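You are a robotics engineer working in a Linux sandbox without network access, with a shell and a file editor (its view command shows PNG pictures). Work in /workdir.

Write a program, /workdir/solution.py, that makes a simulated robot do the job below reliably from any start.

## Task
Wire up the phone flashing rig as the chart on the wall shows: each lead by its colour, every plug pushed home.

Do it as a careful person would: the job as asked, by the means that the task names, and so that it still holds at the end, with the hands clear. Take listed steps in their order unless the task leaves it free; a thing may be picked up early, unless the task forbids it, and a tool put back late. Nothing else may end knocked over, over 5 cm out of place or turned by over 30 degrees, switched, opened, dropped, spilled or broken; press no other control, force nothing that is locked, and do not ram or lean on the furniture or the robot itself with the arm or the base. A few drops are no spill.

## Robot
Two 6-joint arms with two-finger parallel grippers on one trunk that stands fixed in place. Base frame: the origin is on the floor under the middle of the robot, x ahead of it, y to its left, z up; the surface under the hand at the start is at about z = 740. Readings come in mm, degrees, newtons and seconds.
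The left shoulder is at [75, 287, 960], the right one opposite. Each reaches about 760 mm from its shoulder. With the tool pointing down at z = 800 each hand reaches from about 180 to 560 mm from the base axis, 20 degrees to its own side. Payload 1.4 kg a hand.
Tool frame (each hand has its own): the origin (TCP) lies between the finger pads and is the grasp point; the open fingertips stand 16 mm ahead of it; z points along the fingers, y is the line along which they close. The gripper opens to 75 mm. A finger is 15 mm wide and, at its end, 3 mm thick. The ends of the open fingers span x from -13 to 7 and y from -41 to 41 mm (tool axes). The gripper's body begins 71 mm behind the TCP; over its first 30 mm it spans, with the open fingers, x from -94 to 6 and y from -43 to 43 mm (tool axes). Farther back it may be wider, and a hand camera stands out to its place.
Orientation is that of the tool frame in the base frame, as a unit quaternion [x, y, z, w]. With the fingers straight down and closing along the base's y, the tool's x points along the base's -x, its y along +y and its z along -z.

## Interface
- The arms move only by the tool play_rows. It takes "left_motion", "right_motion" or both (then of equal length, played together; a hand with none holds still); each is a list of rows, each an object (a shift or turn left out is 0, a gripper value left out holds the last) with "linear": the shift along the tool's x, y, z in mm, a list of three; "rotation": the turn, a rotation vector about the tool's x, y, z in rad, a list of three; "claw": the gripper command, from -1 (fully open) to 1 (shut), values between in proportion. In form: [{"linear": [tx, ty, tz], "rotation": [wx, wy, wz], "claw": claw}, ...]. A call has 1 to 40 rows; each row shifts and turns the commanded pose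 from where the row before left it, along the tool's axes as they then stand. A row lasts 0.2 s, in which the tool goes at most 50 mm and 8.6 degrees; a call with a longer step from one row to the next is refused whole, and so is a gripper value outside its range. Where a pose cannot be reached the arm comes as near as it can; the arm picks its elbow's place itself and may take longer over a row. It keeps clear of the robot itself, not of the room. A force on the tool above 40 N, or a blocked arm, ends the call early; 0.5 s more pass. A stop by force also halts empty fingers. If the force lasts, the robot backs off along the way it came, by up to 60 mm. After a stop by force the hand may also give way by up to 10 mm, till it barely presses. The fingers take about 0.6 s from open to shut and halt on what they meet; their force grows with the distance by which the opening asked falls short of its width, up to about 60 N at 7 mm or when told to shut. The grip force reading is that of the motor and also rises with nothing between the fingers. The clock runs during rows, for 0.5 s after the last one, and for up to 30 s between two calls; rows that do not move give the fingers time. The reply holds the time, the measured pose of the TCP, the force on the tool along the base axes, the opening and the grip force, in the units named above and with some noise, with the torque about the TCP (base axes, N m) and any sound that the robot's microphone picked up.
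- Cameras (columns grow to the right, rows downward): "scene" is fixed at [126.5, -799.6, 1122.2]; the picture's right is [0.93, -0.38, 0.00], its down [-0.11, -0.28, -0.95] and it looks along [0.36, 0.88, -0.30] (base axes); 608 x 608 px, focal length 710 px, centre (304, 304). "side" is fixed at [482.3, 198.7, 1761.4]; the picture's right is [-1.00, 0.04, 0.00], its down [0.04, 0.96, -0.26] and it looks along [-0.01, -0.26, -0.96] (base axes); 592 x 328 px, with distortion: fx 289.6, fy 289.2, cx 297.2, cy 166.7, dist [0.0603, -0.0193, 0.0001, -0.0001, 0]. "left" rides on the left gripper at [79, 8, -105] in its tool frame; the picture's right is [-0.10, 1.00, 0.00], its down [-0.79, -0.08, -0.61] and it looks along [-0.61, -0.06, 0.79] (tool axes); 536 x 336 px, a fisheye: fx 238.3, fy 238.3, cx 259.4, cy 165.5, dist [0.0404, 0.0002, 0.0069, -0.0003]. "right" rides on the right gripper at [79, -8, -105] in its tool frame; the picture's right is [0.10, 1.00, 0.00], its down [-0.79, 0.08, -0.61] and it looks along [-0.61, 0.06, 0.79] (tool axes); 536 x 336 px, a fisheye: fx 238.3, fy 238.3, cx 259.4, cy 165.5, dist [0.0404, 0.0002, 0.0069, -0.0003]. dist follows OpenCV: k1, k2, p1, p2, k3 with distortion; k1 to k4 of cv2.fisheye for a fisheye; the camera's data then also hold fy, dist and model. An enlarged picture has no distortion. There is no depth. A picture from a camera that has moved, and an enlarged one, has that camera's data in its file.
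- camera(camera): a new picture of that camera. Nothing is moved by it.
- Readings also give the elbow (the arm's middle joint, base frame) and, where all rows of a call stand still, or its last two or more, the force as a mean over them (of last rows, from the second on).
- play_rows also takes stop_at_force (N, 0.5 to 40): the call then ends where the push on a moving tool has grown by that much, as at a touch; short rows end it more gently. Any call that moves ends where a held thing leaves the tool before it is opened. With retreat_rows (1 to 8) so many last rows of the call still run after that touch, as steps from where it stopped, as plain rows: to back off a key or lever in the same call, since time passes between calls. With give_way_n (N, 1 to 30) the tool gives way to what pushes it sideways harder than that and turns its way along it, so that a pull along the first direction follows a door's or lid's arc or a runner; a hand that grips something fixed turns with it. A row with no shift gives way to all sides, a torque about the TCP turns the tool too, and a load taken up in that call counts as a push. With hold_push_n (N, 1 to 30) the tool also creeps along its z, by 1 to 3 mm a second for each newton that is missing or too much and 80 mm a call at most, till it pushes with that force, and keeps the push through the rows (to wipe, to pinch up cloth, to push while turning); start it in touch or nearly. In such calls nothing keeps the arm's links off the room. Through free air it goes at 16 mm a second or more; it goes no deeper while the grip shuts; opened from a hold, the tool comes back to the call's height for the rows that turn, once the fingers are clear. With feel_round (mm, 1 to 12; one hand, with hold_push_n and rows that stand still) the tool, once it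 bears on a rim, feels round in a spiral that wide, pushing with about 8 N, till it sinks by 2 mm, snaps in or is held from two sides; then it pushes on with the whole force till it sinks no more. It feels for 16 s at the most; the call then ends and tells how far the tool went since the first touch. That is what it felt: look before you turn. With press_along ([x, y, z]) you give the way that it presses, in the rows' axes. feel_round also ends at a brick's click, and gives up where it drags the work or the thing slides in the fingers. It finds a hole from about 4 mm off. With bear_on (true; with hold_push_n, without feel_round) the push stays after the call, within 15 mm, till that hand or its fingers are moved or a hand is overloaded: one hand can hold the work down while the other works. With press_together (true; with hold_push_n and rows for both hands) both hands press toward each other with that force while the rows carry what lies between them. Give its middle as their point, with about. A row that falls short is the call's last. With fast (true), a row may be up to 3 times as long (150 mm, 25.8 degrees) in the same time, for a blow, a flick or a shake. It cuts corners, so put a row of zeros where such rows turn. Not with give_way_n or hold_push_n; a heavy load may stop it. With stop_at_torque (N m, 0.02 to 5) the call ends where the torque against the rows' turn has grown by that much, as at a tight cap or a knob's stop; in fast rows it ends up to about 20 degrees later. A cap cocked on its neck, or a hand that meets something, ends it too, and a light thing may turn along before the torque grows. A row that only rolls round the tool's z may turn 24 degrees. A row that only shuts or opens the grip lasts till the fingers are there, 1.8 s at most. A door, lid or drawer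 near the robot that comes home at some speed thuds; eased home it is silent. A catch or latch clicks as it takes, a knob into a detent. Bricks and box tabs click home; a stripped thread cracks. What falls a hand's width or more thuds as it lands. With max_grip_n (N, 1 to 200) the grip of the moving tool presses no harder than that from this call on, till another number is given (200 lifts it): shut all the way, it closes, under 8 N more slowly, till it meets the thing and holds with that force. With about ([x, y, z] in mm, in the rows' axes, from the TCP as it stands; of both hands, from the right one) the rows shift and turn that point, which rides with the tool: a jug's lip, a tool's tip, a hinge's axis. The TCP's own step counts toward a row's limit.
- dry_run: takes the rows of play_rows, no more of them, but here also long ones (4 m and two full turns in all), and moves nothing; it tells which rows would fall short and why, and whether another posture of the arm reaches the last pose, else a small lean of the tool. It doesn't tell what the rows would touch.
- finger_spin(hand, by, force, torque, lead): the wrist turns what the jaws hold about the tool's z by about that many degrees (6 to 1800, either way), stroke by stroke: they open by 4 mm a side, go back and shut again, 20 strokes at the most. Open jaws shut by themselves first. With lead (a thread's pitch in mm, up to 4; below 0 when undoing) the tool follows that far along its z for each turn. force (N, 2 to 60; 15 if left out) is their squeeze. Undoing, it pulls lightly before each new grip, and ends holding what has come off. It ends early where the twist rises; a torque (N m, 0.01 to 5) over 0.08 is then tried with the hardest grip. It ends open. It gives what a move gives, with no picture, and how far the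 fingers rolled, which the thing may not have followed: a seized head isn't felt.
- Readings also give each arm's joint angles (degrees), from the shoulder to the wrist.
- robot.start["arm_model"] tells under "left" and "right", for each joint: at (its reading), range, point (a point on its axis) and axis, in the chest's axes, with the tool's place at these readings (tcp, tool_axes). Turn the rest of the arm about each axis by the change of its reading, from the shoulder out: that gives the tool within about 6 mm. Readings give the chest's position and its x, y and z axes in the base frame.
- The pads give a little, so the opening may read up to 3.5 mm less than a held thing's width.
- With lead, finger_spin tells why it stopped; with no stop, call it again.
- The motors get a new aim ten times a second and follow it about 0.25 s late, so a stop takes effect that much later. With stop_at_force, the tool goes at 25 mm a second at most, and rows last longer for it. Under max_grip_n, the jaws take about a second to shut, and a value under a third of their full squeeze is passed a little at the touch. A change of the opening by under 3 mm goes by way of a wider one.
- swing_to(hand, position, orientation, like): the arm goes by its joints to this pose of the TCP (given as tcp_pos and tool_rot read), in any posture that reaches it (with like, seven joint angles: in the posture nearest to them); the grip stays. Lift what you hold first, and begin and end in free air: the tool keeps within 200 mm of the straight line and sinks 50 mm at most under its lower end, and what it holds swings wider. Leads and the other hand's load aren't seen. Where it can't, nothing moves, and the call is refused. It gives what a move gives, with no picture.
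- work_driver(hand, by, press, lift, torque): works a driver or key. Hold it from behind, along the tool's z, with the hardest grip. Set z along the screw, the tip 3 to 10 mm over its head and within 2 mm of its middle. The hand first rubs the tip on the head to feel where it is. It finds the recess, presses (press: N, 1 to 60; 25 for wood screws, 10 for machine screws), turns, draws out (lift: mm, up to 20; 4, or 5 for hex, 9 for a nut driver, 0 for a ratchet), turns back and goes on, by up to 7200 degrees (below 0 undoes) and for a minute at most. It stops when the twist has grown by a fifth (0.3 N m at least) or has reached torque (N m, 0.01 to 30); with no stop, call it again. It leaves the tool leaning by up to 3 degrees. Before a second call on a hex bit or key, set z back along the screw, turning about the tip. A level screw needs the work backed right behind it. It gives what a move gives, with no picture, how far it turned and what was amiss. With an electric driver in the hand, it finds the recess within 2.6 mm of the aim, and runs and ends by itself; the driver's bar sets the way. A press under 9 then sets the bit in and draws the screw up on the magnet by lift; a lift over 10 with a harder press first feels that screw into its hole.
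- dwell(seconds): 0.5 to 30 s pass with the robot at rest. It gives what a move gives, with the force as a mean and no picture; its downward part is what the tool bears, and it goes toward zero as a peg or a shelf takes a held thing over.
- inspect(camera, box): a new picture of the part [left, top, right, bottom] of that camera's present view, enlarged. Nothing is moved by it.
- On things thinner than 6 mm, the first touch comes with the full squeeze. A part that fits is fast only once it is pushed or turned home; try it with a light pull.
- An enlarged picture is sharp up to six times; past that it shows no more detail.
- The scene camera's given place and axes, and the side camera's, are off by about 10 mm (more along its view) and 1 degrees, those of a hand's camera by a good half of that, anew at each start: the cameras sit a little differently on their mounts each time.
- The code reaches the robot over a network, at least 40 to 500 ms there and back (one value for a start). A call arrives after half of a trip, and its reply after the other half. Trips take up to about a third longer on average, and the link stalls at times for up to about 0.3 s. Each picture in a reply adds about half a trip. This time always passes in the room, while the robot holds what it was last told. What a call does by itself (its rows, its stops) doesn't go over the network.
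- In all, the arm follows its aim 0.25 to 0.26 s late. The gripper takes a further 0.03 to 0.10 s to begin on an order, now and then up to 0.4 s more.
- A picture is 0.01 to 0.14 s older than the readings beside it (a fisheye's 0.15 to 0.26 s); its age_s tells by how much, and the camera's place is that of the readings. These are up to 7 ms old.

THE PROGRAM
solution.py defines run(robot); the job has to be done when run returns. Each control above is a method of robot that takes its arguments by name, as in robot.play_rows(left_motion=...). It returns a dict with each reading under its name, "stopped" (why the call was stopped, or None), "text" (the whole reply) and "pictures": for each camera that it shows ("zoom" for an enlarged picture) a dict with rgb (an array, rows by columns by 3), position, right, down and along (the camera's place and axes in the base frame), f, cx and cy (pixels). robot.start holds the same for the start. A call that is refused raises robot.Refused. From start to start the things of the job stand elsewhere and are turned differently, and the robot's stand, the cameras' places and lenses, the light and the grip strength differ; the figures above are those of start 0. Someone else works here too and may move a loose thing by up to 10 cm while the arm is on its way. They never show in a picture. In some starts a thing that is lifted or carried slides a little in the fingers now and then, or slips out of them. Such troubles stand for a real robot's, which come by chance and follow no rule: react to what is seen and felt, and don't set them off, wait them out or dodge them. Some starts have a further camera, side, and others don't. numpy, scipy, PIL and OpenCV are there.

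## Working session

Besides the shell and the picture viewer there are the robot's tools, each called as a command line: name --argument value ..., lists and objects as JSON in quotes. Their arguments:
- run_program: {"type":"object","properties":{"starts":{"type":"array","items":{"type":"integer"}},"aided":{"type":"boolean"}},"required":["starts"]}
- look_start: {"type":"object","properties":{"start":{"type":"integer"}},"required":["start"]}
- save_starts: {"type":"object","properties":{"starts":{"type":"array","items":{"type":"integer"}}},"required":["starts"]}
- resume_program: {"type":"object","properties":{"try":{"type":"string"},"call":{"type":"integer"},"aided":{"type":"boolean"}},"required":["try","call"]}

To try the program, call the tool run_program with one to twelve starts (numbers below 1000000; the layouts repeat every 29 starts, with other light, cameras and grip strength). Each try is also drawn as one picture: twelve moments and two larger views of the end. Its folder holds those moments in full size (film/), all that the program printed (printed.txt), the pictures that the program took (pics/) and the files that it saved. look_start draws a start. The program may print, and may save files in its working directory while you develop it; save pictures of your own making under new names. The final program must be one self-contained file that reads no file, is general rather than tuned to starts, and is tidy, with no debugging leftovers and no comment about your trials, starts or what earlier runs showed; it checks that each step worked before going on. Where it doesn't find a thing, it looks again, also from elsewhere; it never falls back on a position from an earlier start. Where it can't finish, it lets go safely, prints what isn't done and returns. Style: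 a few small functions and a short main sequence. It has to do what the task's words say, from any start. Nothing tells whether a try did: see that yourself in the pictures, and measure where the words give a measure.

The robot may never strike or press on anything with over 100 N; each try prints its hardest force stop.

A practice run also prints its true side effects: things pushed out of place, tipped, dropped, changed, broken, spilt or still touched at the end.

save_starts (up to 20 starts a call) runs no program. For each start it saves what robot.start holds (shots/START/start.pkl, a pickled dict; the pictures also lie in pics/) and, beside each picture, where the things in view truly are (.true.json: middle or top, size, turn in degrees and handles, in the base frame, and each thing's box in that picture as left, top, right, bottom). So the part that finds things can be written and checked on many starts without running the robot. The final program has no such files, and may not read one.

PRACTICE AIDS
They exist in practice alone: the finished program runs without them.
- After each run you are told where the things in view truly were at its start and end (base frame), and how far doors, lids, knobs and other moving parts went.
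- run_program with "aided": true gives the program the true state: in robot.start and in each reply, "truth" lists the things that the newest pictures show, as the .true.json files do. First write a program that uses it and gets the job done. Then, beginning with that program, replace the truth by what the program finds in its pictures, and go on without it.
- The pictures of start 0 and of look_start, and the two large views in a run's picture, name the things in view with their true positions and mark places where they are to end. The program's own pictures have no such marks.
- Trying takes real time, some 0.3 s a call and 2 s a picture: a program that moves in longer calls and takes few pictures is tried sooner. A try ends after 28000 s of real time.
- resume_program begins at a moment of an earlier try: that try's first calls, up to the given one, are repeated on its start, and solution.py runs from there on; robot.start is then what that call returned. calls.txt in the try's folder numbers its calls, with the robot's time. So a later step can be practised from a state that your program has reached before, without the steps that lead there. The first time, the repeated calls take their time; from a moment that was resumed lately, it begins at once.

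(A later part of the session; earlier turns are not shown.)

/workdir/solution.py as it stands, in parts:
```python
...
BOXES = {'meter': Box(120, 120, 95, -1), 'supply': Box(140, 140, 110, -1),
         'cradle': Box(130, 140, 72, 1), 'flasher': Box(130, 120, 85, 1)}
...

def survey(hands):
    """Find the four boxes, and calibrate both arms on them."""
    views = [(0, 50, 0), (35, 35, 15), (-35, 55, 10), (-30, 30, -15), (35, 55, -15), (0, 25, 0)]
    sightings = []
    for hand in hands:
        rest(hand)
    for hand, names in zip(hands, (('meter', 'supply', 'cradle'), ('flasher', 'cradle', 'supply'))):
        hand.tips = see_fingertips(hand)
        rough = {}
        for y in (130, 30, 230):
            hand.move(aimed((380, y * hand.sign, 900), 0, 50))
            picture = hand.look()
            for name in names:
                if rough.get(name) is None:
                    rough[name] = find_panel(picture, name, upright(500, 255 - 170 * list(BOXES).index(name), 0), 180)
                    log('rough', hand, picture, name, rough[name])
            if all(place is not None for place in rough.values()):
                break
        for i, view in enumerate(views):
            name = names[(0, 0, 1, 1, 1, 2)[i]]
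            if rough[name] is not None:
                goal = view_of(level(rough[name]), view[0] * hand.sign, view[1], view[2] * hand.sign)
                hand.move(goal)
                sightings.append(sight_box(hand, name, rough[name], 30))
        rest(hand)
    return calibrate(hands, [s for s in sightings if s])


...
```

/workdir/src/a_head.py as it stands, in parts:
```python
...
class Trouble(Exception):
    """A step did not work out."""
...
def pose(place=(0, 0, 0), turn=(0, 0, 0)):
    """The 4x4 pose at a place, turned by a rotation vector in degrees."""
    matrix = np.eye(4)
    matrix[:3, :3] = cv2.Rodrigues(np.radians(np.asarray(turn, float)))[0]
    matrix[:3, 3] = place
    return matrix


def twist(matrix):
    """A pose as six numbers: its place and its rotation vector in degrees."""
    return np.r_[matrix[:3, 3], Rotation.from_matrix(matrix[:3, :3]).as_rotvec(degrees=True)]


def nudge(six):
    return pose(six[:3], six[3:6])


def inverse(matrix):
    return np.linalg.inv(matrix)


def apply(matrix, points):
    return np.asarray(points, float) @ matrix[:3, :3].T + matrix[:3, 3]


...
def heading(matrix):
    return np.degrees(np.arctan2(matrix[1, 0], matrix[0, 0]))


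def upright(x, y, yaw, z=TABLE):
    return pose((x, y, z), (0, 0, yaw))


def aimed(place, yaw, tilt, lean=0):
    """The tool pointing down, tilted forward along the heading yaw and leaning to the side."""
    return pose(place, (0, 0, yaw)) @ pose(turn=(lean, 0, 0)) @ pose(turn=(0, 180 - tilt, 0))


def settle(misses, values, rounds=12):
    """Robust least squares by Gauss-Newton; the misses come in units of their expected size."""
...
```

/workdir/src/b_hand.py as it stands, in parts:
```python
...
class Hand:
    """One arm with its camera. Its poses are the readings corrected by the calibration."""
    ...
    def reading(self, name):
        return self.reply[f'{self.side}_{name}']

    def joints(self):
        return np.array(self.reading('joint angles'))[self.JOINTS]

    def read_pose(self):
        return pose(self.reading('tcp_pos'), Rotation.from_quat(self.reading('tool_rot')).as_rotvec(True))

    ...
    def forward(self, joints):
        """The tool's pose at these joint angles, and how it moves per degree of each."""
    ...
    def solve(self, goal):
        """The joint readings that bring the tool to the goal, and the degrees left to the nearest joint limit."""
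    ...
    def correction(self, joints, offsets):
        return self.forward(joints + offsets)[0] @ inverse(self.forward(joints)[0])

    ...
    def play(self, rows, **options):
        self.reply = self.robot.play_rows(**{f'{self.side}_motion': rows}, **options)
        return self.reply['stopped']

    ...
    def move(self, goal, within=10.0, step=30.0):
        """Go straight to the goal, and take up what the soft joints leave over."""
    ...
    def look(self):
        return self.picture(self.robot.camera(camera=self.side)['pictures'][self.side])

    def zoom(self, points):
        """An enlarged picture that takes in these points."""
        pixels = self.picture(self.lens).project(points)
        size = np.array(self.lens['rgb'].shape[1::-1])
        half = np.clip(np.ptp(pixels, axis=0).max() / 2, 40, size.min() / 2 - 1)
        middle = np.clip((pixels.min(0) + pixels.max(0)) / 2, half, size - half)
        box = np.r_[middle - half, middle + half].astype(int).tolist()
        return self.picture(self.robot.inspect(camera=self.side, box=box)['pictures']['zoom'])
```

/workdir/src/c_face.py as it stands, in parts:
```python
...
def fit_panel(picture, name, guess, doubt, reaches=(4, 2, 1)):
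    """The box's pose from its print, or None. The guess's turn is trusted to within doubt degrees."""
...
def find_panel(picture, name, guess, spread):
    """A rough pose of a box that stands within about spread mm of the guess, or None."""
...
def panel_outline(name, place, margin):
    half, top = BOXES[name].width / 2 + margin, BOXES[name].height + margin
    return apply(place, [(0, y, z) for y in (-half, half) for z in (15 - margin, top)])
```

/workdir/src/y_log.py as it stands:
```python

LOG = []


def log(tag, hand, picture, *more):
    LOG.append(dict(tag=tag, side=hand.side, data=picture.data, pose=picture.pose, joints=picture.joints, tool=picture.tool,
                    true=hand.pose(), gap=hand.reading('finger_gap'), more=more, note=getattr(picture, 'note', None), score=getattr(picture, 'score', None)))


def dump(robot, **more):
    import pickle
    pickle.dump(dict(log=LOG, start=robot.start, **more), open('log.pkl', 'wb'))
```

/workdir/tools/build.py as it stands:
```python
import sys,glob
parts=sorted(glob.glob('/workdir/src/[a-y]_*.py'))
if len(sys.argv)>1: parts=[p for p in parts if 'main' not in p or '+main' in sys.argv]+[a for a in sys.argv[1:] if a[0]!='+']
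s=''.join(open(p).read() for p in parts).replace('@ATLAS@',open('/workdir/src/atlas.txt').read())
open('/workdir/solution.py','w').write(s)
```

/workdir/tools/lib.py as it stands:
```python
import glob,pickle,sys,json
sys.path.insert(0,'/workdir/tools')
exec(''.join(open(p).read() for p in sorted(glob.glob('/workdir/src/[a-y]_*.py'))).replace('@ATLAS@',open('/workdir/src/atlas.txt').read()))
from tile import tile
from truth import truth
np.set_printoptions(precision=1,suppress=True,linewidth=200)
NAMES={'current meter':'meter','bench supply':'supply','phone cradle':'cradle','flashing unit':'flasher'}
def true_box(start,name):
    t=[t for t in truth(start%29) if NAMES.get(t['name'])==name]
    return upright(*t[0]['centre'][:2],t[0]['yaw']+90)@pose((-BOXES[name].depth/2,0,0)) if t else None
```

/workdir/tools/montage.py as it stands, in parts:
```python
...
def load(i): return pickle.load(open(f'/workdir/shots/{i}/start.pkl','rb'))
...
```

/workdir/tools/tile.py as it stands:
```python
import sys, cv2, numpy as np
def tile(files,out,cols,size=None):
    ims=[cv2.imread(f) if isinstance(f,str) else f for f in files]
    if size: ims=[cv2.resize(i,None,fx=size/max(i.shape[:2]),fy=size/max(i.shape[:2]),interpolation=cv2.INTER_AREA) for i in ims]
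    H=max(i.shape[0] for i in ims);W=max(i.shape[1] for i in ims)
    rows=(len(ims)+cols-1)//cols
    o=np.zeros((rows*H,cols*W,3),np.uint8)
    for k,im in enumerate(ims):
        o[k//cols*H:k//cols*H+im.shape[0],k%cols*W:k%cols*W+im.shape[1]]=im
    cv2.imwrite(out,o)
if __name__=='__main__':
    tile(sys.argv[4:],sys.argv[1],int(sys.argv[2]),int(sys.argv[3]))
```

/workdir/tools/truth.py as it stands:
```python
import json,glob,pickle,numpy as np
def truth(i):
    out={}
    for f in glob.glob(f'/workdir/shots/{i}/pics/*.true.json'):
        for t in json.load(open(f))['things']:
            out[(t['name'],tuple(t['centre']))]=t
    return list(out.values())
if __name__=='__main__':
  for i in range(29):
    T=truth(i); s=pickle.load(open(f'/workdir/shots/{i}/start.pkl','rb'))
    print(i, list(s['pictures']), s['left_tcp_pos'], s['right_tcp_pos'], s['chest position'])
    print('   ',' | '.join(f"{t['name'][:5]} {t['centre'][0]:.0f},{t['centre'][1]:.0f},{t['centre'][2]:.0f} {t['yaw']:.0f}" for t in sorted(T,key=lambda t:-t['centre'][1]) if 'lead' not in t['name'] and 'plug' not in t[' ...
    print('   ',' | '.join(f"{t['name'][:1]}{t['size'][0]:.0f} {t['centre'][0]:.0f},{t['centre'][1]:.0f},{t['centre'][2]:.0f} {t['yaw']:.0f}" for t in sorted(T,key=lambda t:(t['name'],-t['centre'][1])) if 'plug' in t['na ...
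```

View /workdir/view/a.png

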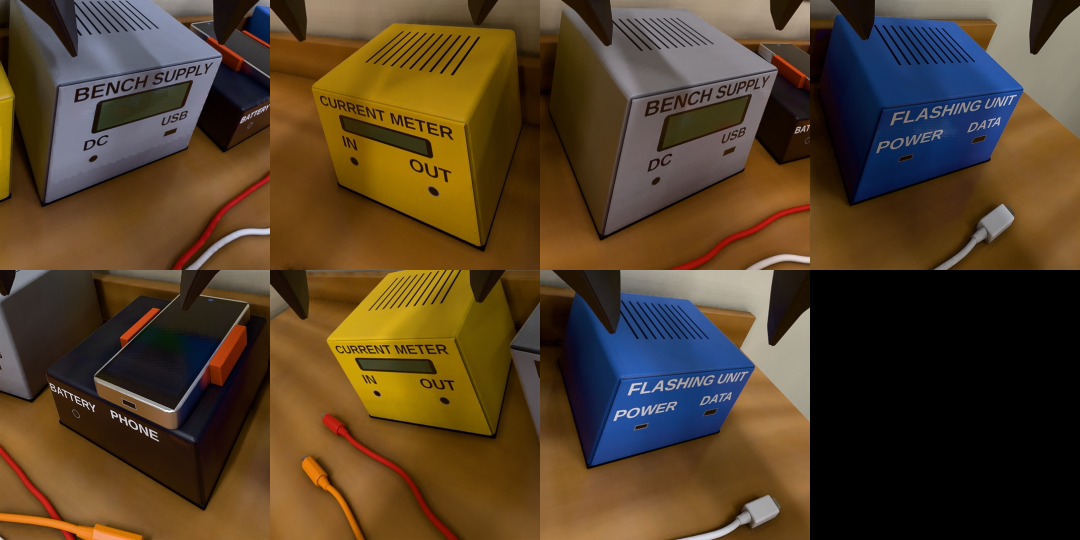

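```bash
cd /workdir; cat > /tmp/t2.py <<'E'
import sys; sys.path.insert(0,'/workdir/tools')
from lib import *
from scipy.optimize import least_squares
class Fake:
    def __init__(s,start): s.start=start
out=pickle.load(open('/tmp/sight.pkl','rb'));centre=pose((0,0,55))
res=pickle.load(open('/workdir/tools/faces1.pkl','rb'))
L7=pickle.load(open('/workdir/runs/007_start16/log.pkl','rb'))['log']
extra=[(L7[k]['side'],np.array(L7[k]['r'][L7[k]['side']+'_joint angles'])[Hand.JOINTS],L7[k]['T'],NAMES[n],T) for n,r in res.items() for s_,k,T in r['V'] if s_==16]
for s,side in((7,'left'),(16,'right')):
    D=pickle.load(open(f'/workdir/runs/008_start{s}/log.pkl','rb'))
    h=Hand(Fake(D['start']),side);X=[x for x in out[s]+(extra if s==16 else []) if x[0]==side and x[4] is not None]
    def f(v):
        m=h.nominal_mount@nudge(v[:6])
        return np.r_[v/(10,10,10,1,1,1,3,3,3,8,8,8),np.ravel([twist(inverse(true_box(s,x[3])@centre)@h.correction(x[1],v[6:])@x[2]@m@x[4]@centre)/(1.5,1.5,1.5,.5,.7,.5) for x in X])]
    r=least_squares(f,np.zeros(12),loss='soft_l1');print(s,r.x)
    for x,e in zip(X,r.fun[12:].reshape(-1,6)*(1.5,1.5,1.5,.5,.7,.5)):
        m=h.nominal_mount@nudge(r.x[:6])
        g=least_squares(lambda o:np.r_[twist(inverse(true_box(s,x[3])@centre)@h.correction(x[1],o)@x[2]@m@x[4]@centre)/(.5,.5,.5,.2,.3,.3),(o-r.x[6:])/3],r.x[6:])
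        print('  ',x[3][:3],x[1].round(),e,'own offsets',g.x)
E
python3 /tmp/t2.py
```

```text
7 [  3.    4.5 -11.5  -0.5   1.6   0.6   0.3  -2.6   4.1  -5.9  -2.7   2.4]
   met [ 13.  10. 130.  -9. 100.   9.] [-0.3 -2.4 -6.4 -0.2  0.   0.5] own offsets [-0.3 -3.6  3.6 -4.5 -3.4  1.6]
   met [ 24.  51.  50.  70. 127.  51.] [-0.9 -3.3 -0.6  1.5  1.3 -0. ] own offsets [-0.6 -5.6  9.1 -9.7 -3.7  1.8]
   sup [ 34.  15. 132. -21. 102.  -4.] [ 1.1  3.1 -0.6 -0.8 -0.  -0.4] own offsets [ 1.4 -2.4  2.9 -4.3 -1.2  2.6]
   sup [20. 28. 91. 31. 76.  5.] [ 4.3 -1.1 -0.8 -0.2  0.3 -0.1] own offsets [ 0.7 -3.7  5.5 -6.3 -2.1  2.6]
   sup [ 51.  42.  80.  48. 145.  97.] [-0.8 -0.9  2.4  0.1  0.3 -0.2] own offsets [ 0.3 -2.5  4.7 -6.7 -2.4  2.6]
   cra [ 48.  71.  15.  74. 119.  56.] [ 8.9  2.5  5.3 -0.1  0.8 -0.3] own offsets [ 1.5 -4.4  8.8 -7.7 -1.6  4.1]
16 [ 1.6 -2.9  3.8 -0.2  1.5  0.7 -2.   1.3 -1.8  5.6 -1.3 -1.1]
   fla [ 11.  -7. 146.  -9.  99.   7.] [-1.9 -6.6  1.4 -0.4  0.1  0.1] own offsets [-0.9  2.1 -2.1  5.2 -0.7  0.1]
   cra [ 29.   8. 141. -24.  91. -11.] [ 1.3  3.9  1.6 -0.3  0.2 -0.9] own offsets [-3.2  1.  -0.6  4.5 -3.  -2.3]
   cra [16. 25. 94. 33. 70. -5.] [-2.9  1.8 -3.3  0.5 -0.2 -0.7] own offsets [-2.1  2.1 -4.1  7.7 -1.2 -2.1]
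   cra [ 51.  28. 105.  27. 143.  83.] [-0.3 -4.2 -0.3 -0.6  0.7 -0.9] own offsets [-1.6  0.6 -0.4  3.4 -1.4 -1.9]
   sup [ 48.  71.  13.  79. 112.  48.] [ -9.6 -10.7 -19.2  -2.2   2.8  -0.2] own offsets [-1.7  0.2 -3.4  4.9 -0.9 -1.1]
   sup [ 55.  39.  87.  13. 132.  38.] [-0.3  1.2  2.7  0.4 -0.1 -0.2] own offsets [-2.1  1.5 -1.6  5.3 -1.4 -1.6]
   sup [ 53.  39.  72.  48. 109.  50.] [ 1.1  2.1  0.3  1.1 -0.2 -0.1] own offsets [-1.7  2.1 -3.4  7.3 -0.8 -1.2]
   sup [45. 33. 86. 36. 96. 15.] [-1.7  5.1  1.1  1.4 -0.2  0. ] own offsets [-2.1  1.9 -3.2  7.3 -0.5 -1.5]
   sup [ 53.  27.  94.  19. 117.  34.] [ 0.7  4.5  2.6  0.7 -0.3 -0.1] own offsets [-2.2  1.3 -1.6  6.  -1.3 -1.5]
   cra [ 38.  14. 129. -12. 120.  24.] [ 1.4  1.6 -0.2 -0.2 -0.4 -0.1] own offsets [-2.3  0.9 -1.6  6.  -1.9 -1.1]
   cra [ 37.  23.  98.  38. 111.  35.] [-0.3 -0.9 -4.6  0.3  0.4 -0.3] own offsets [-1.6  0.9 -2.1  6.1 -0.8 -1.2]
   cra [ 32.   2. 120.  27.  98.  12.] [ 2.   4.4 -1.9  0.3  0.5 -0.3] own offsets [-2.2  0.1 -0.7  5.4 -1.  -1.7]
   cra [ 33.   7. 117.  20. 107.   9.] [ 0.2  3.7 -3.   0.   0.5 -0.1] own offsets [-2.3  0.2 -1.   5.3 -1.3 -1.6]
   fla [  6.   0. 146. -21.  93.   2.] [-2.2 -5.1  0.5 -0.6  0.   0.5] own offsets [-1.1  1.9 -2.2  5.4 -0.7  0.2]
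   fla [ 16. -14. 151.  -5. 108.  -2.] [-2.6 -2.4  1.7 -0.4  0.3  0.5] own offsets [-1.4  2.3 -1.8  4.6 -0.9 -0.1]
   fla [ 14.  -8. 146.  -2. 105.   8.] [-2.1 -5.7  0.7 -0.2  0.2  0.2] own offsets [-0.9  2.  -2.2  5.3 -0.7  0. ]
   fla [ -2.  -9. 139.  12.  81. -22.] [-4.2 -4.1  0.2 -0.  -0.1  0.3] own offsets [-0.8  2.1 -2.5  5.3 -0.5  0.1]
```

```bash
cd /workdir; cat > src/d_calib.py <<'E'

# ---------------------------------------------------------------- calibration
FINGERTIPS = np.array([[3.5, -41.4, 16.0], [3.5, 41.4, 16.0]])
Sighting = namedtuple('Sighting', 'joints tool name box')


def rest(hand):
    hand.move(aimed((370, 400 * hand.sign, 960), 20 * hand.sign, 50))


def see_fingertips(hand):
    """Where the open fingertips show in the hand's camera, against two stretches of wall: x/z and y/z of each."""
    greys = []
    for yaw, tilt in ((15, 60), (30, 70)):
        hand.move(aimed((380, 400 * hand.sign, 980), yaw * hand.sign, tilt))
        picture = hand.picture(hand.enlarge((160, 70, 360, 270)))
        log('tips', hand, picture)
        greys.append(cv2.GaussianBlur(picture.rgb.max(2), (0, 0), 1))
    grey = np.max(greys, axis=0)
    _, labels, stats, _ = cv2.connectedComponentsWithStats(np.uint8(grey < 0.55 * np.percentile(grey, 70)))
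    fingers = np.isin(labels, [i for i in np.unique(labels[-1]) if i and stats[i, cv2.CC_STAT_AREA] > 3000])
    tops = np.where(fingers.any(0), fingers.argmax(0), len(grey))
    tips = []
    for columns in np.array_split(np.arange(len(tops)), 2):
        top = tops[columns].min()
        tips.append((columns[tops[columns] <= top + 2].mean(), top))
    return (np.array(tips) - (picture.data['cx'], picture.data['cy'])) / picture.data['f']


def sight_box(hand, name, guess, spread):
    """Look closely at a box's panel; gives its pose, or None."""
    picture = hand.zoom(panel_outline(name, guess, spread / 2 + 10))
    rough = find_panel(picture, name, guess, spread)
    place = None if rough is None else fit_panel(picture, name, rough, 15)
    log('sight', hand, picture, name, place)
    return place


def view_of(box, yaw=0, tilt=50, lean=0):
    """A pose from which the panel shows just below the fingertips."""
    return box @ aimed(PANEL_MIDDLE, yaw, tilt, lean) @ pose((-9, 0, -120))


def level(place):
    return upright(place[0, 3], place[1, 3], heading(place))


def calibrate(hand, tips, sightings):
    """Fit the joints' offsets, the camera's mount and the boxes' places to all that the hand saw."""
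    first = {s.name: s.tool @ hand.mount @ s.box for s in sightings}
    middle = pose(PANEL_MIDDLE)

    def places(values):
        return {name: upright(*three) for name, three in zip(first, values[12:].reshape(-1, 3))}

    def misses(values):
        mount, boxes = hand.nominal_mount @ nudge(values), places(values)
        fingers = apply(inverse(mount), FINGERTIPS)
        parts = [values[:12] / (9, 9, 9, 0.8, 0.8, 0.8, 1, 1.5, 1.5, 5, 3, 3),
                 (fingers[:, :2] / fingers[:, 2:] - tips).ravel() / 0.002]
        for s in sightings:
            seen = hand.correction(s.joints, values[6:12]) @ s.tool @ mount @ s.box
            parts.append(twist(inverse(boxes[s.name] @ middle) @ seen @ middle) / (2.5, 3, 2, 0.5, 0.7, 0.5))
        return np.concatenate(parts)
    start = np.r_[np.zeros(12), np.ravel([(*place[:2, 3], heading(place)) for place in first.values()])]
    values, left = settle(misses, start, 10)
    hand.mount, hand.offsets = hand.nominal_mount @ nudge(values), values[6:12]
    note(hand.side, values[:12], 'rms', np.sqrt(np.mean(left ** 2)), np.abs(left).max())
    return places(values)


def search_boxes(hand, names):
    """Rough poses of these boxes, from wide pictures."""
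    found = {}
    for y in (130, 30, 230):
        hand.move(aimed((380, y * hand.sign, 900), 0, 50))
        picture = hand.look()
        for name in set(names) - set(found):
            place = find_panel(picture, name, upright(500, 255 - 170 * list(BOXES).index(name), 0), 180)
            if place is not None:
                found[name] = level(place)
        if len(found) == len(names):
            return found
    raise Trouble(f'the {" and the ".join(set(names) - set(found))} could not be found')


def survey(hand, outer, inner):
    """Find the two boxes on this hand's side, and calibrate the arm on them."""
    tips, sightings = see_fingertips(hand), []
    calibrate(hand, tips, sightings)
    boxes = search_boxes(hand, (outer, inner))
    for name, yaw, tilt, lean in ((inner, 0, 50, 0), (outer, 0, 50, 0), (outer, 30, 45, 15), (outer, -25, 38, -15),
                                  (inner, -30, 55, 10), (inner, 25, 45, -15), (inner, -10, 35, 0)):
        hand.move(view_of(boxes[name], yaw * hand.sign, tilt, lean * hand.sign))
        place = sight_box(hand, name, boxes[name], 36)
        if place is not None:
            sightings.append(Sighting(hand.joints(), hand.read_pose(), name, inverse(hand.pose() @ hand.mount) @ place))
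            boxes.update(calibrate(hand, tips, sightings))
    rest(hand)
    return boxes

E
python3 - <<'E'
s=open('src/b_hand.py').read()
s=s.replace("""        box = np.r_[middle - half, middle + half].astype(int).tolist()
        return self.picture(self.robot.inspect(camera=self.side, box=box)['pictures']['zoom'])
""","""        return self.picture(self.enlarge(np.r_[middle - half, middle + half]))

    def enlarge(self, box):
        return self.robot.inspect(camera=self.side, box=[int(edge) for edge in box])['pictures']['zoom']
""")
open('src/b_hand.py','w').write(s)
E
cat >> src/y_log.py <<'E'

def note(*what):
    with np.printoptions(precision=1, suppress=True, linewidth=220), open('notes.txt', 'a') as file:
        print(*[round(float(w), 2) if isinstance(w, (float, np.floating)) else w for w in what], file=file)

E
cat > /tmp/exp.py <<'E'

def run(robot):
    L, R = hands = Hand(robot, 'left'), Hand(robot, 'right')
    try:
        for h in hands: rest(h)
        boxes = survey(L,'meter','supply')|survey(R,'flasher','cradle')
        note({n:(*b[:2,3].round(1).tolist(),round(float(heading(b)),1)) for n,b in boxes.items()})
        for h,n in((R,'flasher'),(L,'meter')):
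            B=boxes[n];h.move(view_of(B));h.move(B@aimed((-60,0,60),0,40));T0=h.pose();P0=None
            for ax in (1,2,0):
                for d in [0]*(ax==1)+[2.5]*3+[-2.5]*5+[2.5]*2:
                    v=B[:3,ax]*d@h.pose()[:3,:3];h.play([{'linear':v.tolist()},{}])
                    p=h.zoom(panel_outline(n,B,10))
                    F=fit_panel(p,n,find_panel(p,n,B,24) if P0 is None else F,15)
                    tip=pose((0,0,16));vis=inverse(F)@h.pose()@tip;rd=inverse(B)@h.pose()@tip
                    if P0 is None: P0=vis,rd
                    note(h.side,ax,d,'seen',vis[:3,3]-P0[0][:3,3],'read',rd[:3,3]-P0[1][:3,3],'diff',vis[:3,3]-P0[0][:3,3]-rd[:3,3]+P0[1][:3,3],h.joints(),np.array(h.reading('force')))
            h.move(view_of(B));rest(h)
    finally:
        dump(robot)
E
python3 tools/build.py /tmp/exp.py
```

```text
(no output)
```

run_program --starts '[16]'

```text
start 16: the program ran to its end; ended at 205 s after 176 calls; force stops 0; side effects: none; picture: runs/009_start16/film.png
truly, at the start (base frame, mm): red lead middle [428.0, 158.0, 742.0]; red plug middle [387.0, 401.0, 745.0], turned 9.0 degrees; red plug middle [463.0, -86.0, 745.0], turned -171.0 degrees; orange lead middle [363.0, 33.0, 746.0]; orange plug middle [424.0, 271.0, 745.0], turned 161.0 degrees; orange plug middle [295.0, -204.0, 745.0], turned -21.0 degrees; white lead middle [414.0, -68.0, 742.0]; white plug middle [406.0, 178.0, 745.0], turned 2.0 degrees; white plug middle [417.0, -312.0, 744.0], turned -180.0 degrees; green lead middle [327.0, 51.0, 742.0]; green plug middle [316.0, 295.0, 744.0], turned 3.0 degrees; green plug middle [340.0, -196.0, 745.0], turned -178.0 degrees; bench supply middle [559.0, 85.0, 795.0], turned -90.0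 degrees; current meter middle [563.0, 241.0, 788.0], turned -90.0 degrees; phone cradle middle [559.0, -90.0, 776.0], turned -90.0 degrees; flashing unit middle [546.0, -257.0, 783.0], turned -87.0 degrees
truly, at the end (base frame, mm): red lead middle [428.0, 158.0, 742.0]; red plug middle [387.0, 401.0, 745.0], turned 9.0 degrees; red plug middle [463.0, -86.0, 745.0], turned -171.0 degrees; orange lead middle [363.0, 33.0, 746.0]; orange plug middle [424.0, 271.0, 745.0], turned 161.0 degrees; orange plug middle [295.0, -204.0, 745.0], turned -21.0 degrees; white lead middle [414.0, -68.0, 742.0]; white plug middle [406.0, 178.0, 745.0], turned 2.0 degrees; white plug middle [417.0, -312.0, 744.0], turned -180.0 degrees; green lead middle [327.0, 51.0, 742.0]; green plug middle [340.0, -196.0, 745.0], turned -178.0 degrees; flashing unit middle [546.0, -257.0, 783.0], turned -87.0 degrees; current meter middle [563.0, 241.0, 788.0], turned -90.0 degrees; phone cradle middle [559.0, -90.0, 776.0], turned -90.0 degrees; bench supply middle [559.0, 85.0, 795.0], turned -90.0 degrees
```

```bash
cd /workdir; cut -c1-175 runs/009_start16/notes.txt | awk 'NR==8||NR>=16&&NR<=48'; tail -31 runs/009_start16/notes.txt | cut -d'[' -f1,4 | cut -d']' -f1 | tr '\n' '|'
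```

```text
left [ 2.1 -0.6 -6.1 -0.6 -0.  -0.7  0.  -0.3  0.5  0.1  0.2 -0.5] rms 0.28 0.94
right [ 2.5  2.7 -5.6 -0.2  0.4  0.6  0.   0.2  1.2  4.  -1.1  0.1] rms 0.44 1.05
{'supply': (487.6, 85.1, -0.2), 'meter': (502.5, 242.1, -0.6), 'cradle': (467.8, -84.3, -0.8), 'flasher': (464.2, -257.5, 3.2)}
right 1 0 seen [0. 0. 0.] read [0. 0. 0.] diff [0. 0. 0.] [  7.8  12.7 144.3 -22.2  94.1   3.1] [-1.7 -1.3  1.2]
right 1 2.5 seen [-0.1  2.7 -0.2] read [-0.1  2.8 -0.1] diff [-0.1 -0.  -0. ] [  8.3  12.7 144.3 -22.2  94.2   3.2] [-0.7 -0.5  0.8]
right 1 2.5 seen [-1.3  6.6 -0.7] read [-1.4  6.1 -0.4] diff [ 0.1  0.5 -0.2] [  8.9  12.7 144.2 -21.8  94.5   3.6] [-1.1 -0.4  0.6]
right 1 2.5 seen [-1.1  8.3 -0.1] read [-1.   8.  -0.1] diff [-0.1  0.3  0. ] [  9.2  12.7 144.1 -21.7  94.6   3.9] [-0.5 -0.6 -0.7]
right 1 -2.5 seen [-1.   8.4 -0.1] read [-0.9  6.7  0. ] diff [-0.1  1.6 -0.1] [  9.   12.7 144.1 -21.7  94.5   3.9] [-0.6 -0.1 -0.7]
right 1 -2.5 seen [-0.9  7.5 -0.3] read [-0.8  5.3 -0. ] diff [-0.1  2.2 -0.3] [  8.7  12.7 144.1 -21.7  94.3   3.7] [0.2 0.5 0.1]
right 1 -2.5 seen [-0.7  4.5 -0.2] read [-0.7  2.6 -0.2] diff [-0.1  2.   0.1] [  8.1  12.7 144.1 -21.8  94.    3.3] [-1.5  0.   0.3]
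right 1 -2.5 seen [-0.6  2.4 -0.5] read [-0.5  0.9 -0. ] diff [-0.1  1.5 -0.5] [  7.7  12.7 144.1 -21.8  93.8   3.1] [ 0.5  1.1 -0.1]
right 1 -2.5 seen [-0.4  0.4 -0.3] read [-0.4 -1.2 -0.1] diff [-0.1  1.6 -0.2] [  7.3  12.7 144.1 -21.8  93.4   2.8] [-0.6  0.7  1.3]
right 1 2.5 seen [-0.6  0.4 -0.4] read [-0.6  0.1 -0. ] diff [ 0.   0.4 -0.3] [  7.5  12.7 144.2 -21.8  93.5   2.8] [-0.2  0.7  0. ]
right 1 2.5 seen [-0.7  2.1 -0.5] read [-0.7  2.  -0. ] diff [ 0.   0.  -0.5] [  7.9  12.7 144.1 -21.8  93.6   3.1] [ 0.5 -0.2  0.1]
right 2 2.5 seen [-2.3  3.  -0.4] read [-2.   2.9  0.1] diff [-0.3  0.1 -0.5] [  8.1  12.4 144.1 -21.2  93.7   3.2] [ 0.7  0.3 -0.7]
right 2 2.5 seen [-2.6  3.   1.4] read [-2.4  2.2  1.9] diff [-0.2  0.8 -0.5] [  8.   12.  144.1 -20.7  93.7   3.1] [-0.1  0.4 -0.8]
right 2 2.5 seen [-3.2  3.   3.8] read [-2.8  2.6  4.1] diff [-0.4  0.4 -0.4] [  8.   11.4 144.  -19.9  93.7   3.1] [ 0.4  0.2 -0.2]
right 2 -2.5 seen [-3.1  3.   3.8] read [-2.8  2.5  4. ] diff [-0.3  0.5 -0.2] [  8.   11.4 144.  -20.   93.7   3.1] [-0.2 -0.7  0.4]
right 2 -2.5 seen [-1.7  3.1  4.2] read [-1.6  2.5  4.2] diff [-0.   0.6  0. ] [  8.   11.5 144.  -20.5  93.7   3.1] [-0.7  0.7  2.1]
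right 2 -2.5 seen [-1.2  3.1  0.4] read [-1.2  2.2  0.4] diff [-0.1  1.   0. ] [  8.   12.5 144.  -21.3  93.7   3.1] [0.1 0.1 0.7]
right 2 -2.5 seen [ 0.   3.2 -2.2] read [ 0.3  2.7 -1.9] diff [-0.3  0.5 -0.2] [  8.   13.3 144.1 -22.3  93.7   3.2] [-0.8 -0.6  1.5]
right 2 -2.5 seen [ 0.2  3.2 -5.1] read [ 0.   2.9 -4.8] diff [ 0.2  0.3 -0.2] [  8.   14.  144.1 -22.9  93.7   3.2] [-0.1 -0.4  1.1]
right 2 2.5 seen [-0.1  3.2 -5.2] read [-0.2  2.8 -4.6] diff [ 0.1  0.4 -0.6] [  8.   13.9 144.1 -22.8  93.7   3.2] [ 0.3  0.2 -0.9]
right 2 2.5 seen [-0.8  3.2 -4.4] read [-0.6  2.6 -3.7] diff [-0.2  0.7 -0.7] [  8.   13.6 144.1 -22.3  93.7   3.1] [-0.4 -0.2 -0.8]
right 0 2.5 seen [-1.1  3.2 -3.9] read [-0.   2.9 -2.9] diff [-1.1  0.3 -1. ] [  8.   13.5 143.8 -21.8  93.7   3.2] [-1.6 -0.5 -1.5]
right 0 2.5 seen [ 3.8  3.4 -0.6] read [ 3.7  3.1 -0.5] diff [ 0.1  0.3 -0.1] [  8.1  13.5 143.2 -21.7  93.7   3.2] [-1.  -0.6  1.1]
right 0 2.5 seen [6.7 3.7 0.4] read [6.7 3.1 0.2] diff [0.1 0.6 0.2] [  8.   13.9 142.5 -21.5  93.7   3.1] [-2.7 -1.3  1.8]
right 0 -2.5 seen [ 6.5  3.7 -0. ] read [6.2 3.5 0.2] diff [ 0.3  0.2 -0.2] [  8.   13.8 142.6 -21.5  93.7   3.2] [ 0.8  0.6 -0.3]
right 0 -2.5 seen [ 2.1  3.5 -2.4] read [ 1.9  3.2 -1.8] diff [ 0.2  0.3 -0.6] [  8.1  13.6 143.2 -21.5  93.7   3.2] [ 1.8 -0.4 -0.3]
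right 0 -2.5 seen [-0.2  3.5 -2.5] read [-0.1  3.3 -2. ] diff [-0.1  0.2 -0.5] [  8.1  13.3 143.7 -21.5  93.7   3.2] [ 2.2 -0.3 -0.3]
right 0 -2.5 seen [-3.3  3.4 -3.3] read [-3.1  3.3 -2.9] diff [-0.2  0.1 -0.4] [  8.2  13.  144.3 -21.7  93.8   3.2] [ 2.3 -0.7 -0.8]
right 0 -2.5 seen [-5.7  3.3 -3.7] read [-5.4  2.9 -3.3] diff [-0.2  0.4 -0.4] [  8.1  12.7 144.9 -22.   93.8   3.2] [ 1.   0.2 -0.3]
right 0 2.5 seen [-5.2  3.4 -3.4] read [-4.9  2.6 -3. ] diff [-0.2  0.7 -0.4] [  8.1  12.7 144.8 -21.9  93.7   3.2] [-0.7  0.6 -0.9]
right 0 2.5 seen [-0.8  3.6 -0.3] read [-0.8  2.7 -0.1] diff [-0.   0.9 -0.2] [  8.   12.7 144.1 -21.8  93.7   3.2] [-1.2 -0.1 -0.5]
left 1 0 seen [0. 0. 0.|left 1 2.5 seen [ 0.1 -0.  -0.1|left 1 2.5 seen [0.  0.1 0. |left 1 2.5 seen [0.3 0.1 0.1|left 1 -2.5 seen [ 0.2  1.3 -0.3|left 1 -2.5 seen [0.3 1.9 0. |left 1 -2.5 seen [ 0.4  1.7 -0.1|left 1 -2.5 seen [0.6 1.7 0. |left 1 -2.5 seen [ 0.6  1.7 -0.1|left 1 2.5 seen [ 0.   0.1 -0.3|left 1 2.5 seen [ 0.2 -0.3 -0.2|left 2 2.5 seen [ 0.  -0.3 -0.4|left 2 2.5 seen [-0.  -0.2 -0.1|left 2 2.5 seen [-0.1  0.1 -0.2|left 2 -2.5 seen [-0.   0.2 -0.1|left 2 -2.5 seen [0.2 0.3 0.2|left 2 -2.5 seen [ 0.1  0.3 -0.1|left 2 -2.5 seen [ 0.1  0.1 -0. |left 2 -2.5 seen [ 0.2  0.3 -0.1|left 2 2.5 seen [ 0.2  0.6 -0.3|left 2 2.5 seen [ 0.3  0.9 -0.1|left 0 2.5 seen [ 0.2  0.8 -0.2|left 0 2.5 seen [0.5 0.5 0. |left 0 2.5 seen [ 0.7  0.6 -0.3|left 0 -2.5 seen [ 0.7  0.9 -0.4|left 0 -2.5 seen [ 0.5  1.3 -0.3|left 0 -2.5 seen [ 0.8  1.1 -0.1|left 0 -2.5 seen [ 0.2  1.8 -0.3|left 0 -2.5 seen [ 0.1  1.5 -0.3|left 0 2.5 seen [-0.1  1.7 -0.1|left 0 2.5 seen [ 0.1  1.1 -0.2|
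```

```bash
cd /workdir; python3 - <<'E'
s=open('src/d_calib.py').read()
s=s.replace("'joints tool name box'","'hand joints slack name box'")
a=s.index("def calibrate");b=s.index("def search_boxes")
s=s[:a]+'''def calibrate(hands, sightings, boxes):
    """Fit the joints' offsets, the cameras' mounts and the boxes' places to all that was seen."""
    names, middle = sorted({s.name for s in sightings}), pose(PANEL_MIDDLE)

    def misses(values):
        places = {name: upright(*three) for name, three in zip(names, values[24:].reshape(-1, 3))}
        parts = []
        for hand, own in zip(hands, values[:24].reshape(2, 12)):
            mount = hand.nominal_mount @ nudge(own)
            tips = apply(inverse(mount), FINGERTIPS)
            parts += [own / (9, 9, 9, 0.8, 0.8, 0.8, 1, 1.2, 1.2, 5, 3, 3),
                      (tips[:, :2] / tips[:, 2:] - hand.tips).ravel() / 0.002]
            for s in (s for s in sightings if s.hand is hand):
                seen = hand.forward(s.joints + own[6:])[0] @ s.slack @ mount @ s.box
                parts.append(twist(inverse(places[s.name] @ middle) @ seen @ middle) / (2.5, 3, 2, 0.5, 0.7, 0.5))
        return np.concatenate(parts)
    start = [(*twist(inverse(hand.nominal_mount) @ hand.mount), *hand.offsets) for hand in hands]
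    start += [(*boxes[name][:2, 3], heading(boxes[name])) for name in names]
    values, left = settle(misses, np.concatenate(start), 4)
    for hand, own in zip(hands, values[:24].reshape(2, 12)):
        hand.mount, hand.offsets = hand.nominal_mount @ nudge(own), own[6:]
    boxes.update({name: upright(*three) for name, three in zip(names, values[24:].reshape(-1, 3))})
    if len(sightings) > 14: note(values[:12], values[12:24], 'rms', np.sqrt(np.mean(left ** 2)), np.abs(left).max())


'''+s[b:]
a=s.index("def survey")
s=s[:a]+'''def survey(hands):
    """Find the four boxes, and calibrate both arms on them."""
    views = ((1, 0, 50, 0, 0), (0, 0, 50, 0, 0), (0, 30, 45, 15, 0), (0, -25, 38, -15, 0), (0, 0, 45, 0, 90),
             (1, -30, 55, 10, 0), (1, 25, 45, -15, 0), (2, -15, 45, 0, 0), (1, -10, 35, 0, 70))
    boxes, sightings = {}, []
    for hand in hands:
        hand.tips = see_fingertips(hand)
    calibrate(hands, sightings, boxes)
    for hand in hands:
        names = list(BOXES)[::hand.sign][:3]
        boxes.update(search_boxes(hand, [name for name in names if name not in boxes]))
        for index, yaw, tilt, lean, back in views:
            name = names[index]
            hand.move(view_of(boxes[name], yaw * hand.sign, tilt, lean * hand.sign) @ pose((0, 0, -back)))
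            place = sight_box(hand, name, boxes[name], 36)
            if place is not None:
                slack = inverse(hand.forward(hand.joints())[0]) @ hand.read_pose()
                sightings.append(Sighting(hand, hand.joints(), slack, name, inverse(hand.pose() @ hand.mount) @ place))
                calibrate(hands, sightings, boxes)
        rest(hand)
    return boxes

'''
open('src/d_calib.py','w').write(s)
E
cat > /tmp/exp.py <<'E'

def run(robot):
    L, R = hands = Hand(robot, 'left'), Hand(robot, 'right')
    try:
        boxes = survey(hands)
        note({n:(*b[:2,3].round(1).tolist(),round(float(heading(b)),1)) for n,b in boxes.items()})
        for h in hands:
            for y in (380,130):
                h.move(aimed((430,y*h.sign,930),0,0));log('over',h,h.look());log('overz',h,h.picture(h.enlarge((100,0,420,320))))
            for t in robot.start['truth']:
                if 'plug' in t['name'] and t['centre'][1]*h.sign>0:
                    c=np.array(t['centre']);yaw=90*h.sign
                    for g in (aimed(c+(0,0,110),yaw,0)@pose((-30,0,0)),aimed(c+(0,0,110),yaw*.5,0)@pose((-30,0,0))):
                        if h.solve(g)[1]>5:
                            h.move(g);log('plug',h,h.zoom(c+np.array([[45,45,0],[-45,-45,0],[45,-45,0],[-45,45,0]])),t);break
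            rest(h)
    finally:
        dump(robot,boxes=boxes,cal=[(h.mount,h.offsets) for h in hands])
E
python3 tools/build.py /tmp/exp.py
```

```text
(no output)
```

run_program --starts '[7,12,20,26]' --aided true

```text
start 7: the program ran to its end; ended at 170 s after 80 calls; force stops 0; side effects: none; picture: runs/010_start7/film.png
truly, at the start (base frame, mm): red lead middle [480.0, -18.0, 743.0]; red plug middle [491.0, 228.0, 746.0], turned -2.0 degrees; red plug middle [444.0, -261.0, 746.0], turned 164.0 degrees; orange lead middle [423.0, 59.0, 743.0]; orange plug middle [407.0, 303.0, 745.0], turned -5.0 degrees; orange plug middle [487.0, -178.0, 746.0], turned -158.0 degrees; white lead middle [462.0, -92.0, 742.0]; white plug middle [452.0, 153.0, 745.0], turned 4.0 degrees; white plug middle [485.0, -334.0, 744.0], turned -179.0 degrees; green lead middle [370.0, -102.0, 743.0]; green plug middle [458.0, 121.0, 750.0], turned -37.0 degrees; green plug middle [329.0, -344.0, 745.0], turned 170.0 degrees; bench supply middle [591.0, 42.0, 795.0], turned -80.0 degrees; phone cradle middle [600.0, -146.0, 776.0], turned -90.0 degrees; current meter middle [619.0, 205.0, 788.0], turned -90.0 degrees; flashing unit middle [596.0, -320.0, 783.0], turned -97.0 degrees
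truly, at the end (base frame, mm): red lead middle [480.0, -18.0, 743.0]; red plug middle [491.0, 228.0, 746.0], turned -2.0 degrees; red plug middle [444.0, -261.0, 746.0], turned 164.0 degrees; orange lead middle [423.0, 59.0, 743.0]; orange plug middle [407.0, 303.0, 745.0], turned -5.0 degrees; orange plug middle [487.0, -178.0, 746.0], turned -158.0 degrees; white lead middle [462.0, -92.0, 742.0]; white plug middle [452.0, 153.0, 745.0], turned 4.0 degrees; white plug middle [485.0, -334.0, 744.0], turned -179.0 degrees; green lead middle [370.0, -102.0, 743.0]; green plug middle [458.0, 121.0, 750.0], turned -37.0 degrees; green plug middle [329.0, -344.0, 745.0], turned 170.0 degrees; flashing unit middle [596.0, -320.0, 783.0], turned -97.0 degrees; phone cradle middle [600.0, -146.0, 776.0], turned -90.0 degrees; current meter middle [619.0, 205.0, 788.0], turned -90.0 degrees

start 12: the program ran to its end; ended at 158 s after 80 calls; force stops 0; side effects: none; picture: runs/010_start12/film.png
truly, at the start (base frame, mm): red lead middle [447.0, 67.0, 743.0]; red plug middle [430.0, 311.0, 746.0], turned 2.0 degrees; red plug middle [440.0, -176.0, 746.0], turned 169.0 degrees; orange lead middle [332.0, 74.0, 742.0]; orange plug middle [300.0, 318.0, 745.0], turned 8.0 degrees; orange plug middle [366.0, -171.0, 745.0], turned -172.0 degrees; white lead middle [441.0, -80.0, 743.0]; white plug middle [374.0, 154.0, 745.0], turned 27.0 degrees; white plug middle [465.0, -323.0, 744.0], turned -176.0 degrees; green lead middle [376.0, -21.0, 744.0]; green plug middle [422.0, 199.0, 744.0], turned -28.0 degrees; green plug middle [428.0, -251.0, 745.0], turned -168.0 degrees; bench supply middle [541.0, 88.0, 795.0], turned -93.0 degrees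; current meter middle [537.0, 253.0, 788.0], turned -82.0 degrees; flashing unit middle [556.0, -252.0, 783.0], turned -85.0 degrees; phone cradle middle [547.0, -99.0, 776.0], turned -90.0 degrees
truly, at the end (base frame, mm): red lead middle [447.0, 67.0, 743.0]; red plug middle [430.0, 311.0, 746.0], turned 2.0 degrees; red plug middle [440.0, -176.0, 746.0], turned 169.0 degrees; orange lead middle [332.0, 74.0, 742.0]; orange plug middle [300.0, 318.0, 745.0], turned 8.0 degrees; orange plug middle [366.0, -171.0, 745.0], turned -172.0 degrees; white lead middle [441.0, -80.0, 743.0]; white plug middle [374.0, 154.0, 745.0], turned 27.0 degrees; white plug middle [465.0, -323.0, 744.0], turned -176.0 degrees; green lead middle [376.0, -21.0, 744.0]; green plug middle [422.0, 199.0, 744.0], turned -28.0 degrees; green plug middle [428.0, -251.0, 745.0], turned -168.0 degrees; current meter middle [537.0, 253.0, 788.0], turned -82.0 degrees; flashing unit middle [556.0, -252.0, 783.0], turned -85.0 degrees; bench supply middle [541.0, 88.0, 795.0], turned -93.0 degrees; phone cradle middle [547.0, -99.0, 776.0], turned -90.0 degrees

start 20: the program ran to its end; ended at 169 s after 80 calls; force stops 0; side effects: none; picture: runs/010_start20/film.png
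truly, at the start (base frame, mm): red lead middle [431.0, 80.0, 742.0]; red plug middle [436.0, 326.0, 745.0], turned -1.0 degrees; red plug middle [435.0, -167.0, 745.0], turned -175.0 degrees; orange lead middle [352.0, -12.0, 742.0]; orange plug middle [405.0, 228.0, 745.0], turned -13.0 degrees; orange plug middle [304.0, -255.0, 745.0], turned 168.0 degrees; white lead middle [422.0, -105.0, 743.0]; white plug middle [414.0, 141.0, 747.0], turned -3.0 degrees; white plug middle [448.0, -348.0, 744.0], turned -173.0 degrees; green lead middle [258.0, -25.0, 742.0]; green plug middle [276.0, 219.0, 744.0], turned -4.0 degrees; green plug middle [239.0, -271.0, 745.0], turned 176.0 degrees; bench supply middle [545.0, 48.0, 795.0], turned -84.0 degrees; phone cradle middle [559.0, -140.0, 776.0], turned -90.0 degrees; flashing unit middle [541.0, -310.0, 783.0], turned -88.0 degrees; current meter middle [555.0, 208.0, 788.0], turned -83.0 degrees
truly, at the end (base frame, mm): red lead middle [431.0, 80.0, 742.0]; red plug middle [436.0, 326.0, 745.0], turned -1.0 degrees; red plug middle [435.0, -167.0, 745.0], turned -175.0 degrees; orange lead middle [352.0, -12.0, 742.0]; orange plug middle [405.0, 228.0, 745.0], turned -13.0 degrees; orange plug middle [304.0, -255.0, 745.0], turned 168.0 degrees; white lead middle [422.0, -105.0, 743.0]; white plug middle [414.0, 141.0, 747.0], turned -3.0 degrees; white plug middle [448.0, -348.0, 744.0], turned -173.0 degrees; green lead middle [258.0, -25.0, 742.0]; green plug middle [276.0, 219.0, 744.0], turned -4.0 degrees; green plug middle [239.0, -271.0, 745.0], turned 176.0 degrees; flashing unit middle [541.0, -310.0, 783.0], turned -88.0 degrees; current meter middle [555.0, 208.0, 788.0], turned -83.0 degrees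; phone cradle middle [559.0, -140.0, 776.0], turned -90.0 degrees; bench supply middle [545.0, 48.0, 795.0], turned -84.0 degrees

start 26: the program ran to its end; ended at 174 s after 80 calls; force stops 0; side effects: none; picture: runs/010_start26/film.png
truly, at the start (base frame, mm): red lead middle [480.0, 167.0, 742.0]; red plug middle [473.0, 413.0, 745.0], turned 2.0 degrees; red plug middle [487.0, -80.0, 745.0], turned -178.0 degrees; orange lead middle [373.0, 202.0, 743.0]; orange plug middle [402.0, 446.0, 745.0], turned 0.0 degrees; orange plug middle [343.0, -43.0, 745.0], turned 173.0 degrees; white lead middle [402.0, 135.0, 743.0]; white plug middle [358.0, 374.0, 745.0], turned 10.0 degrees; white plug middle [457.0, -99.0, 746.0], turned -174.0 degrees; green lead middle [435.0, 18.0, 743.0]; green plug middle [405.0, 257.0, 744.0], turned 21.0 degrees; green plug middle [460.0, -227.0, 745.0], turned -173.0 degrees; bench supply middle [601.0, 181.0, 795.0], turned -96.0 degrees; current meter middle [590.0, 343.0, 788.0], turned -85.0 degrees; flashing unit middle [582.0, -145.0, 783.0], turned -86.0 degrees; phone cradle middle [594.0, 10.0, 776.0], turned -90.0 degrees
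truly, at the end (base frame, mm): red lead middle [480.0, 167.0, 742.0]; red plug middle [473.0, 413.0, 745.0], turned 2.0 degrees; red plug middle [487.0, -80.0, 745.0], turned -178.0 degrees; orange lead middle [373.0, 202.0, 743.0]; orange plug middle [402.0, 446.0, 745.0], turned 0.0 degrees; orange plug middle [343.0, -43.0, 745.0], turned 173.0 degrees; white lead middle [402.0, 135.0, 743.0]; white plug middle [358.0, 374.0, 745.0], turned 10.0 degrees; white plug middle [457.0, -99.0, 746.0], turned -174.0 degrees; green lead middle [435.0, 18.0, 743.0]; green plug middle [405.0, 257.0, 744.0], turned 21.0 degrees; green plug middle [460.0, -227.0, 745.0], turned -173.0 degrees; current meter middle [590.0, 343.0, 788.0], turned -85.0 degrees; bench supply middle [601.0, 181.0, 795.0], turned -96.0 degrees; flashing unit middle [582.0, -145.0, 783.0], turned -86.0 degrees
```

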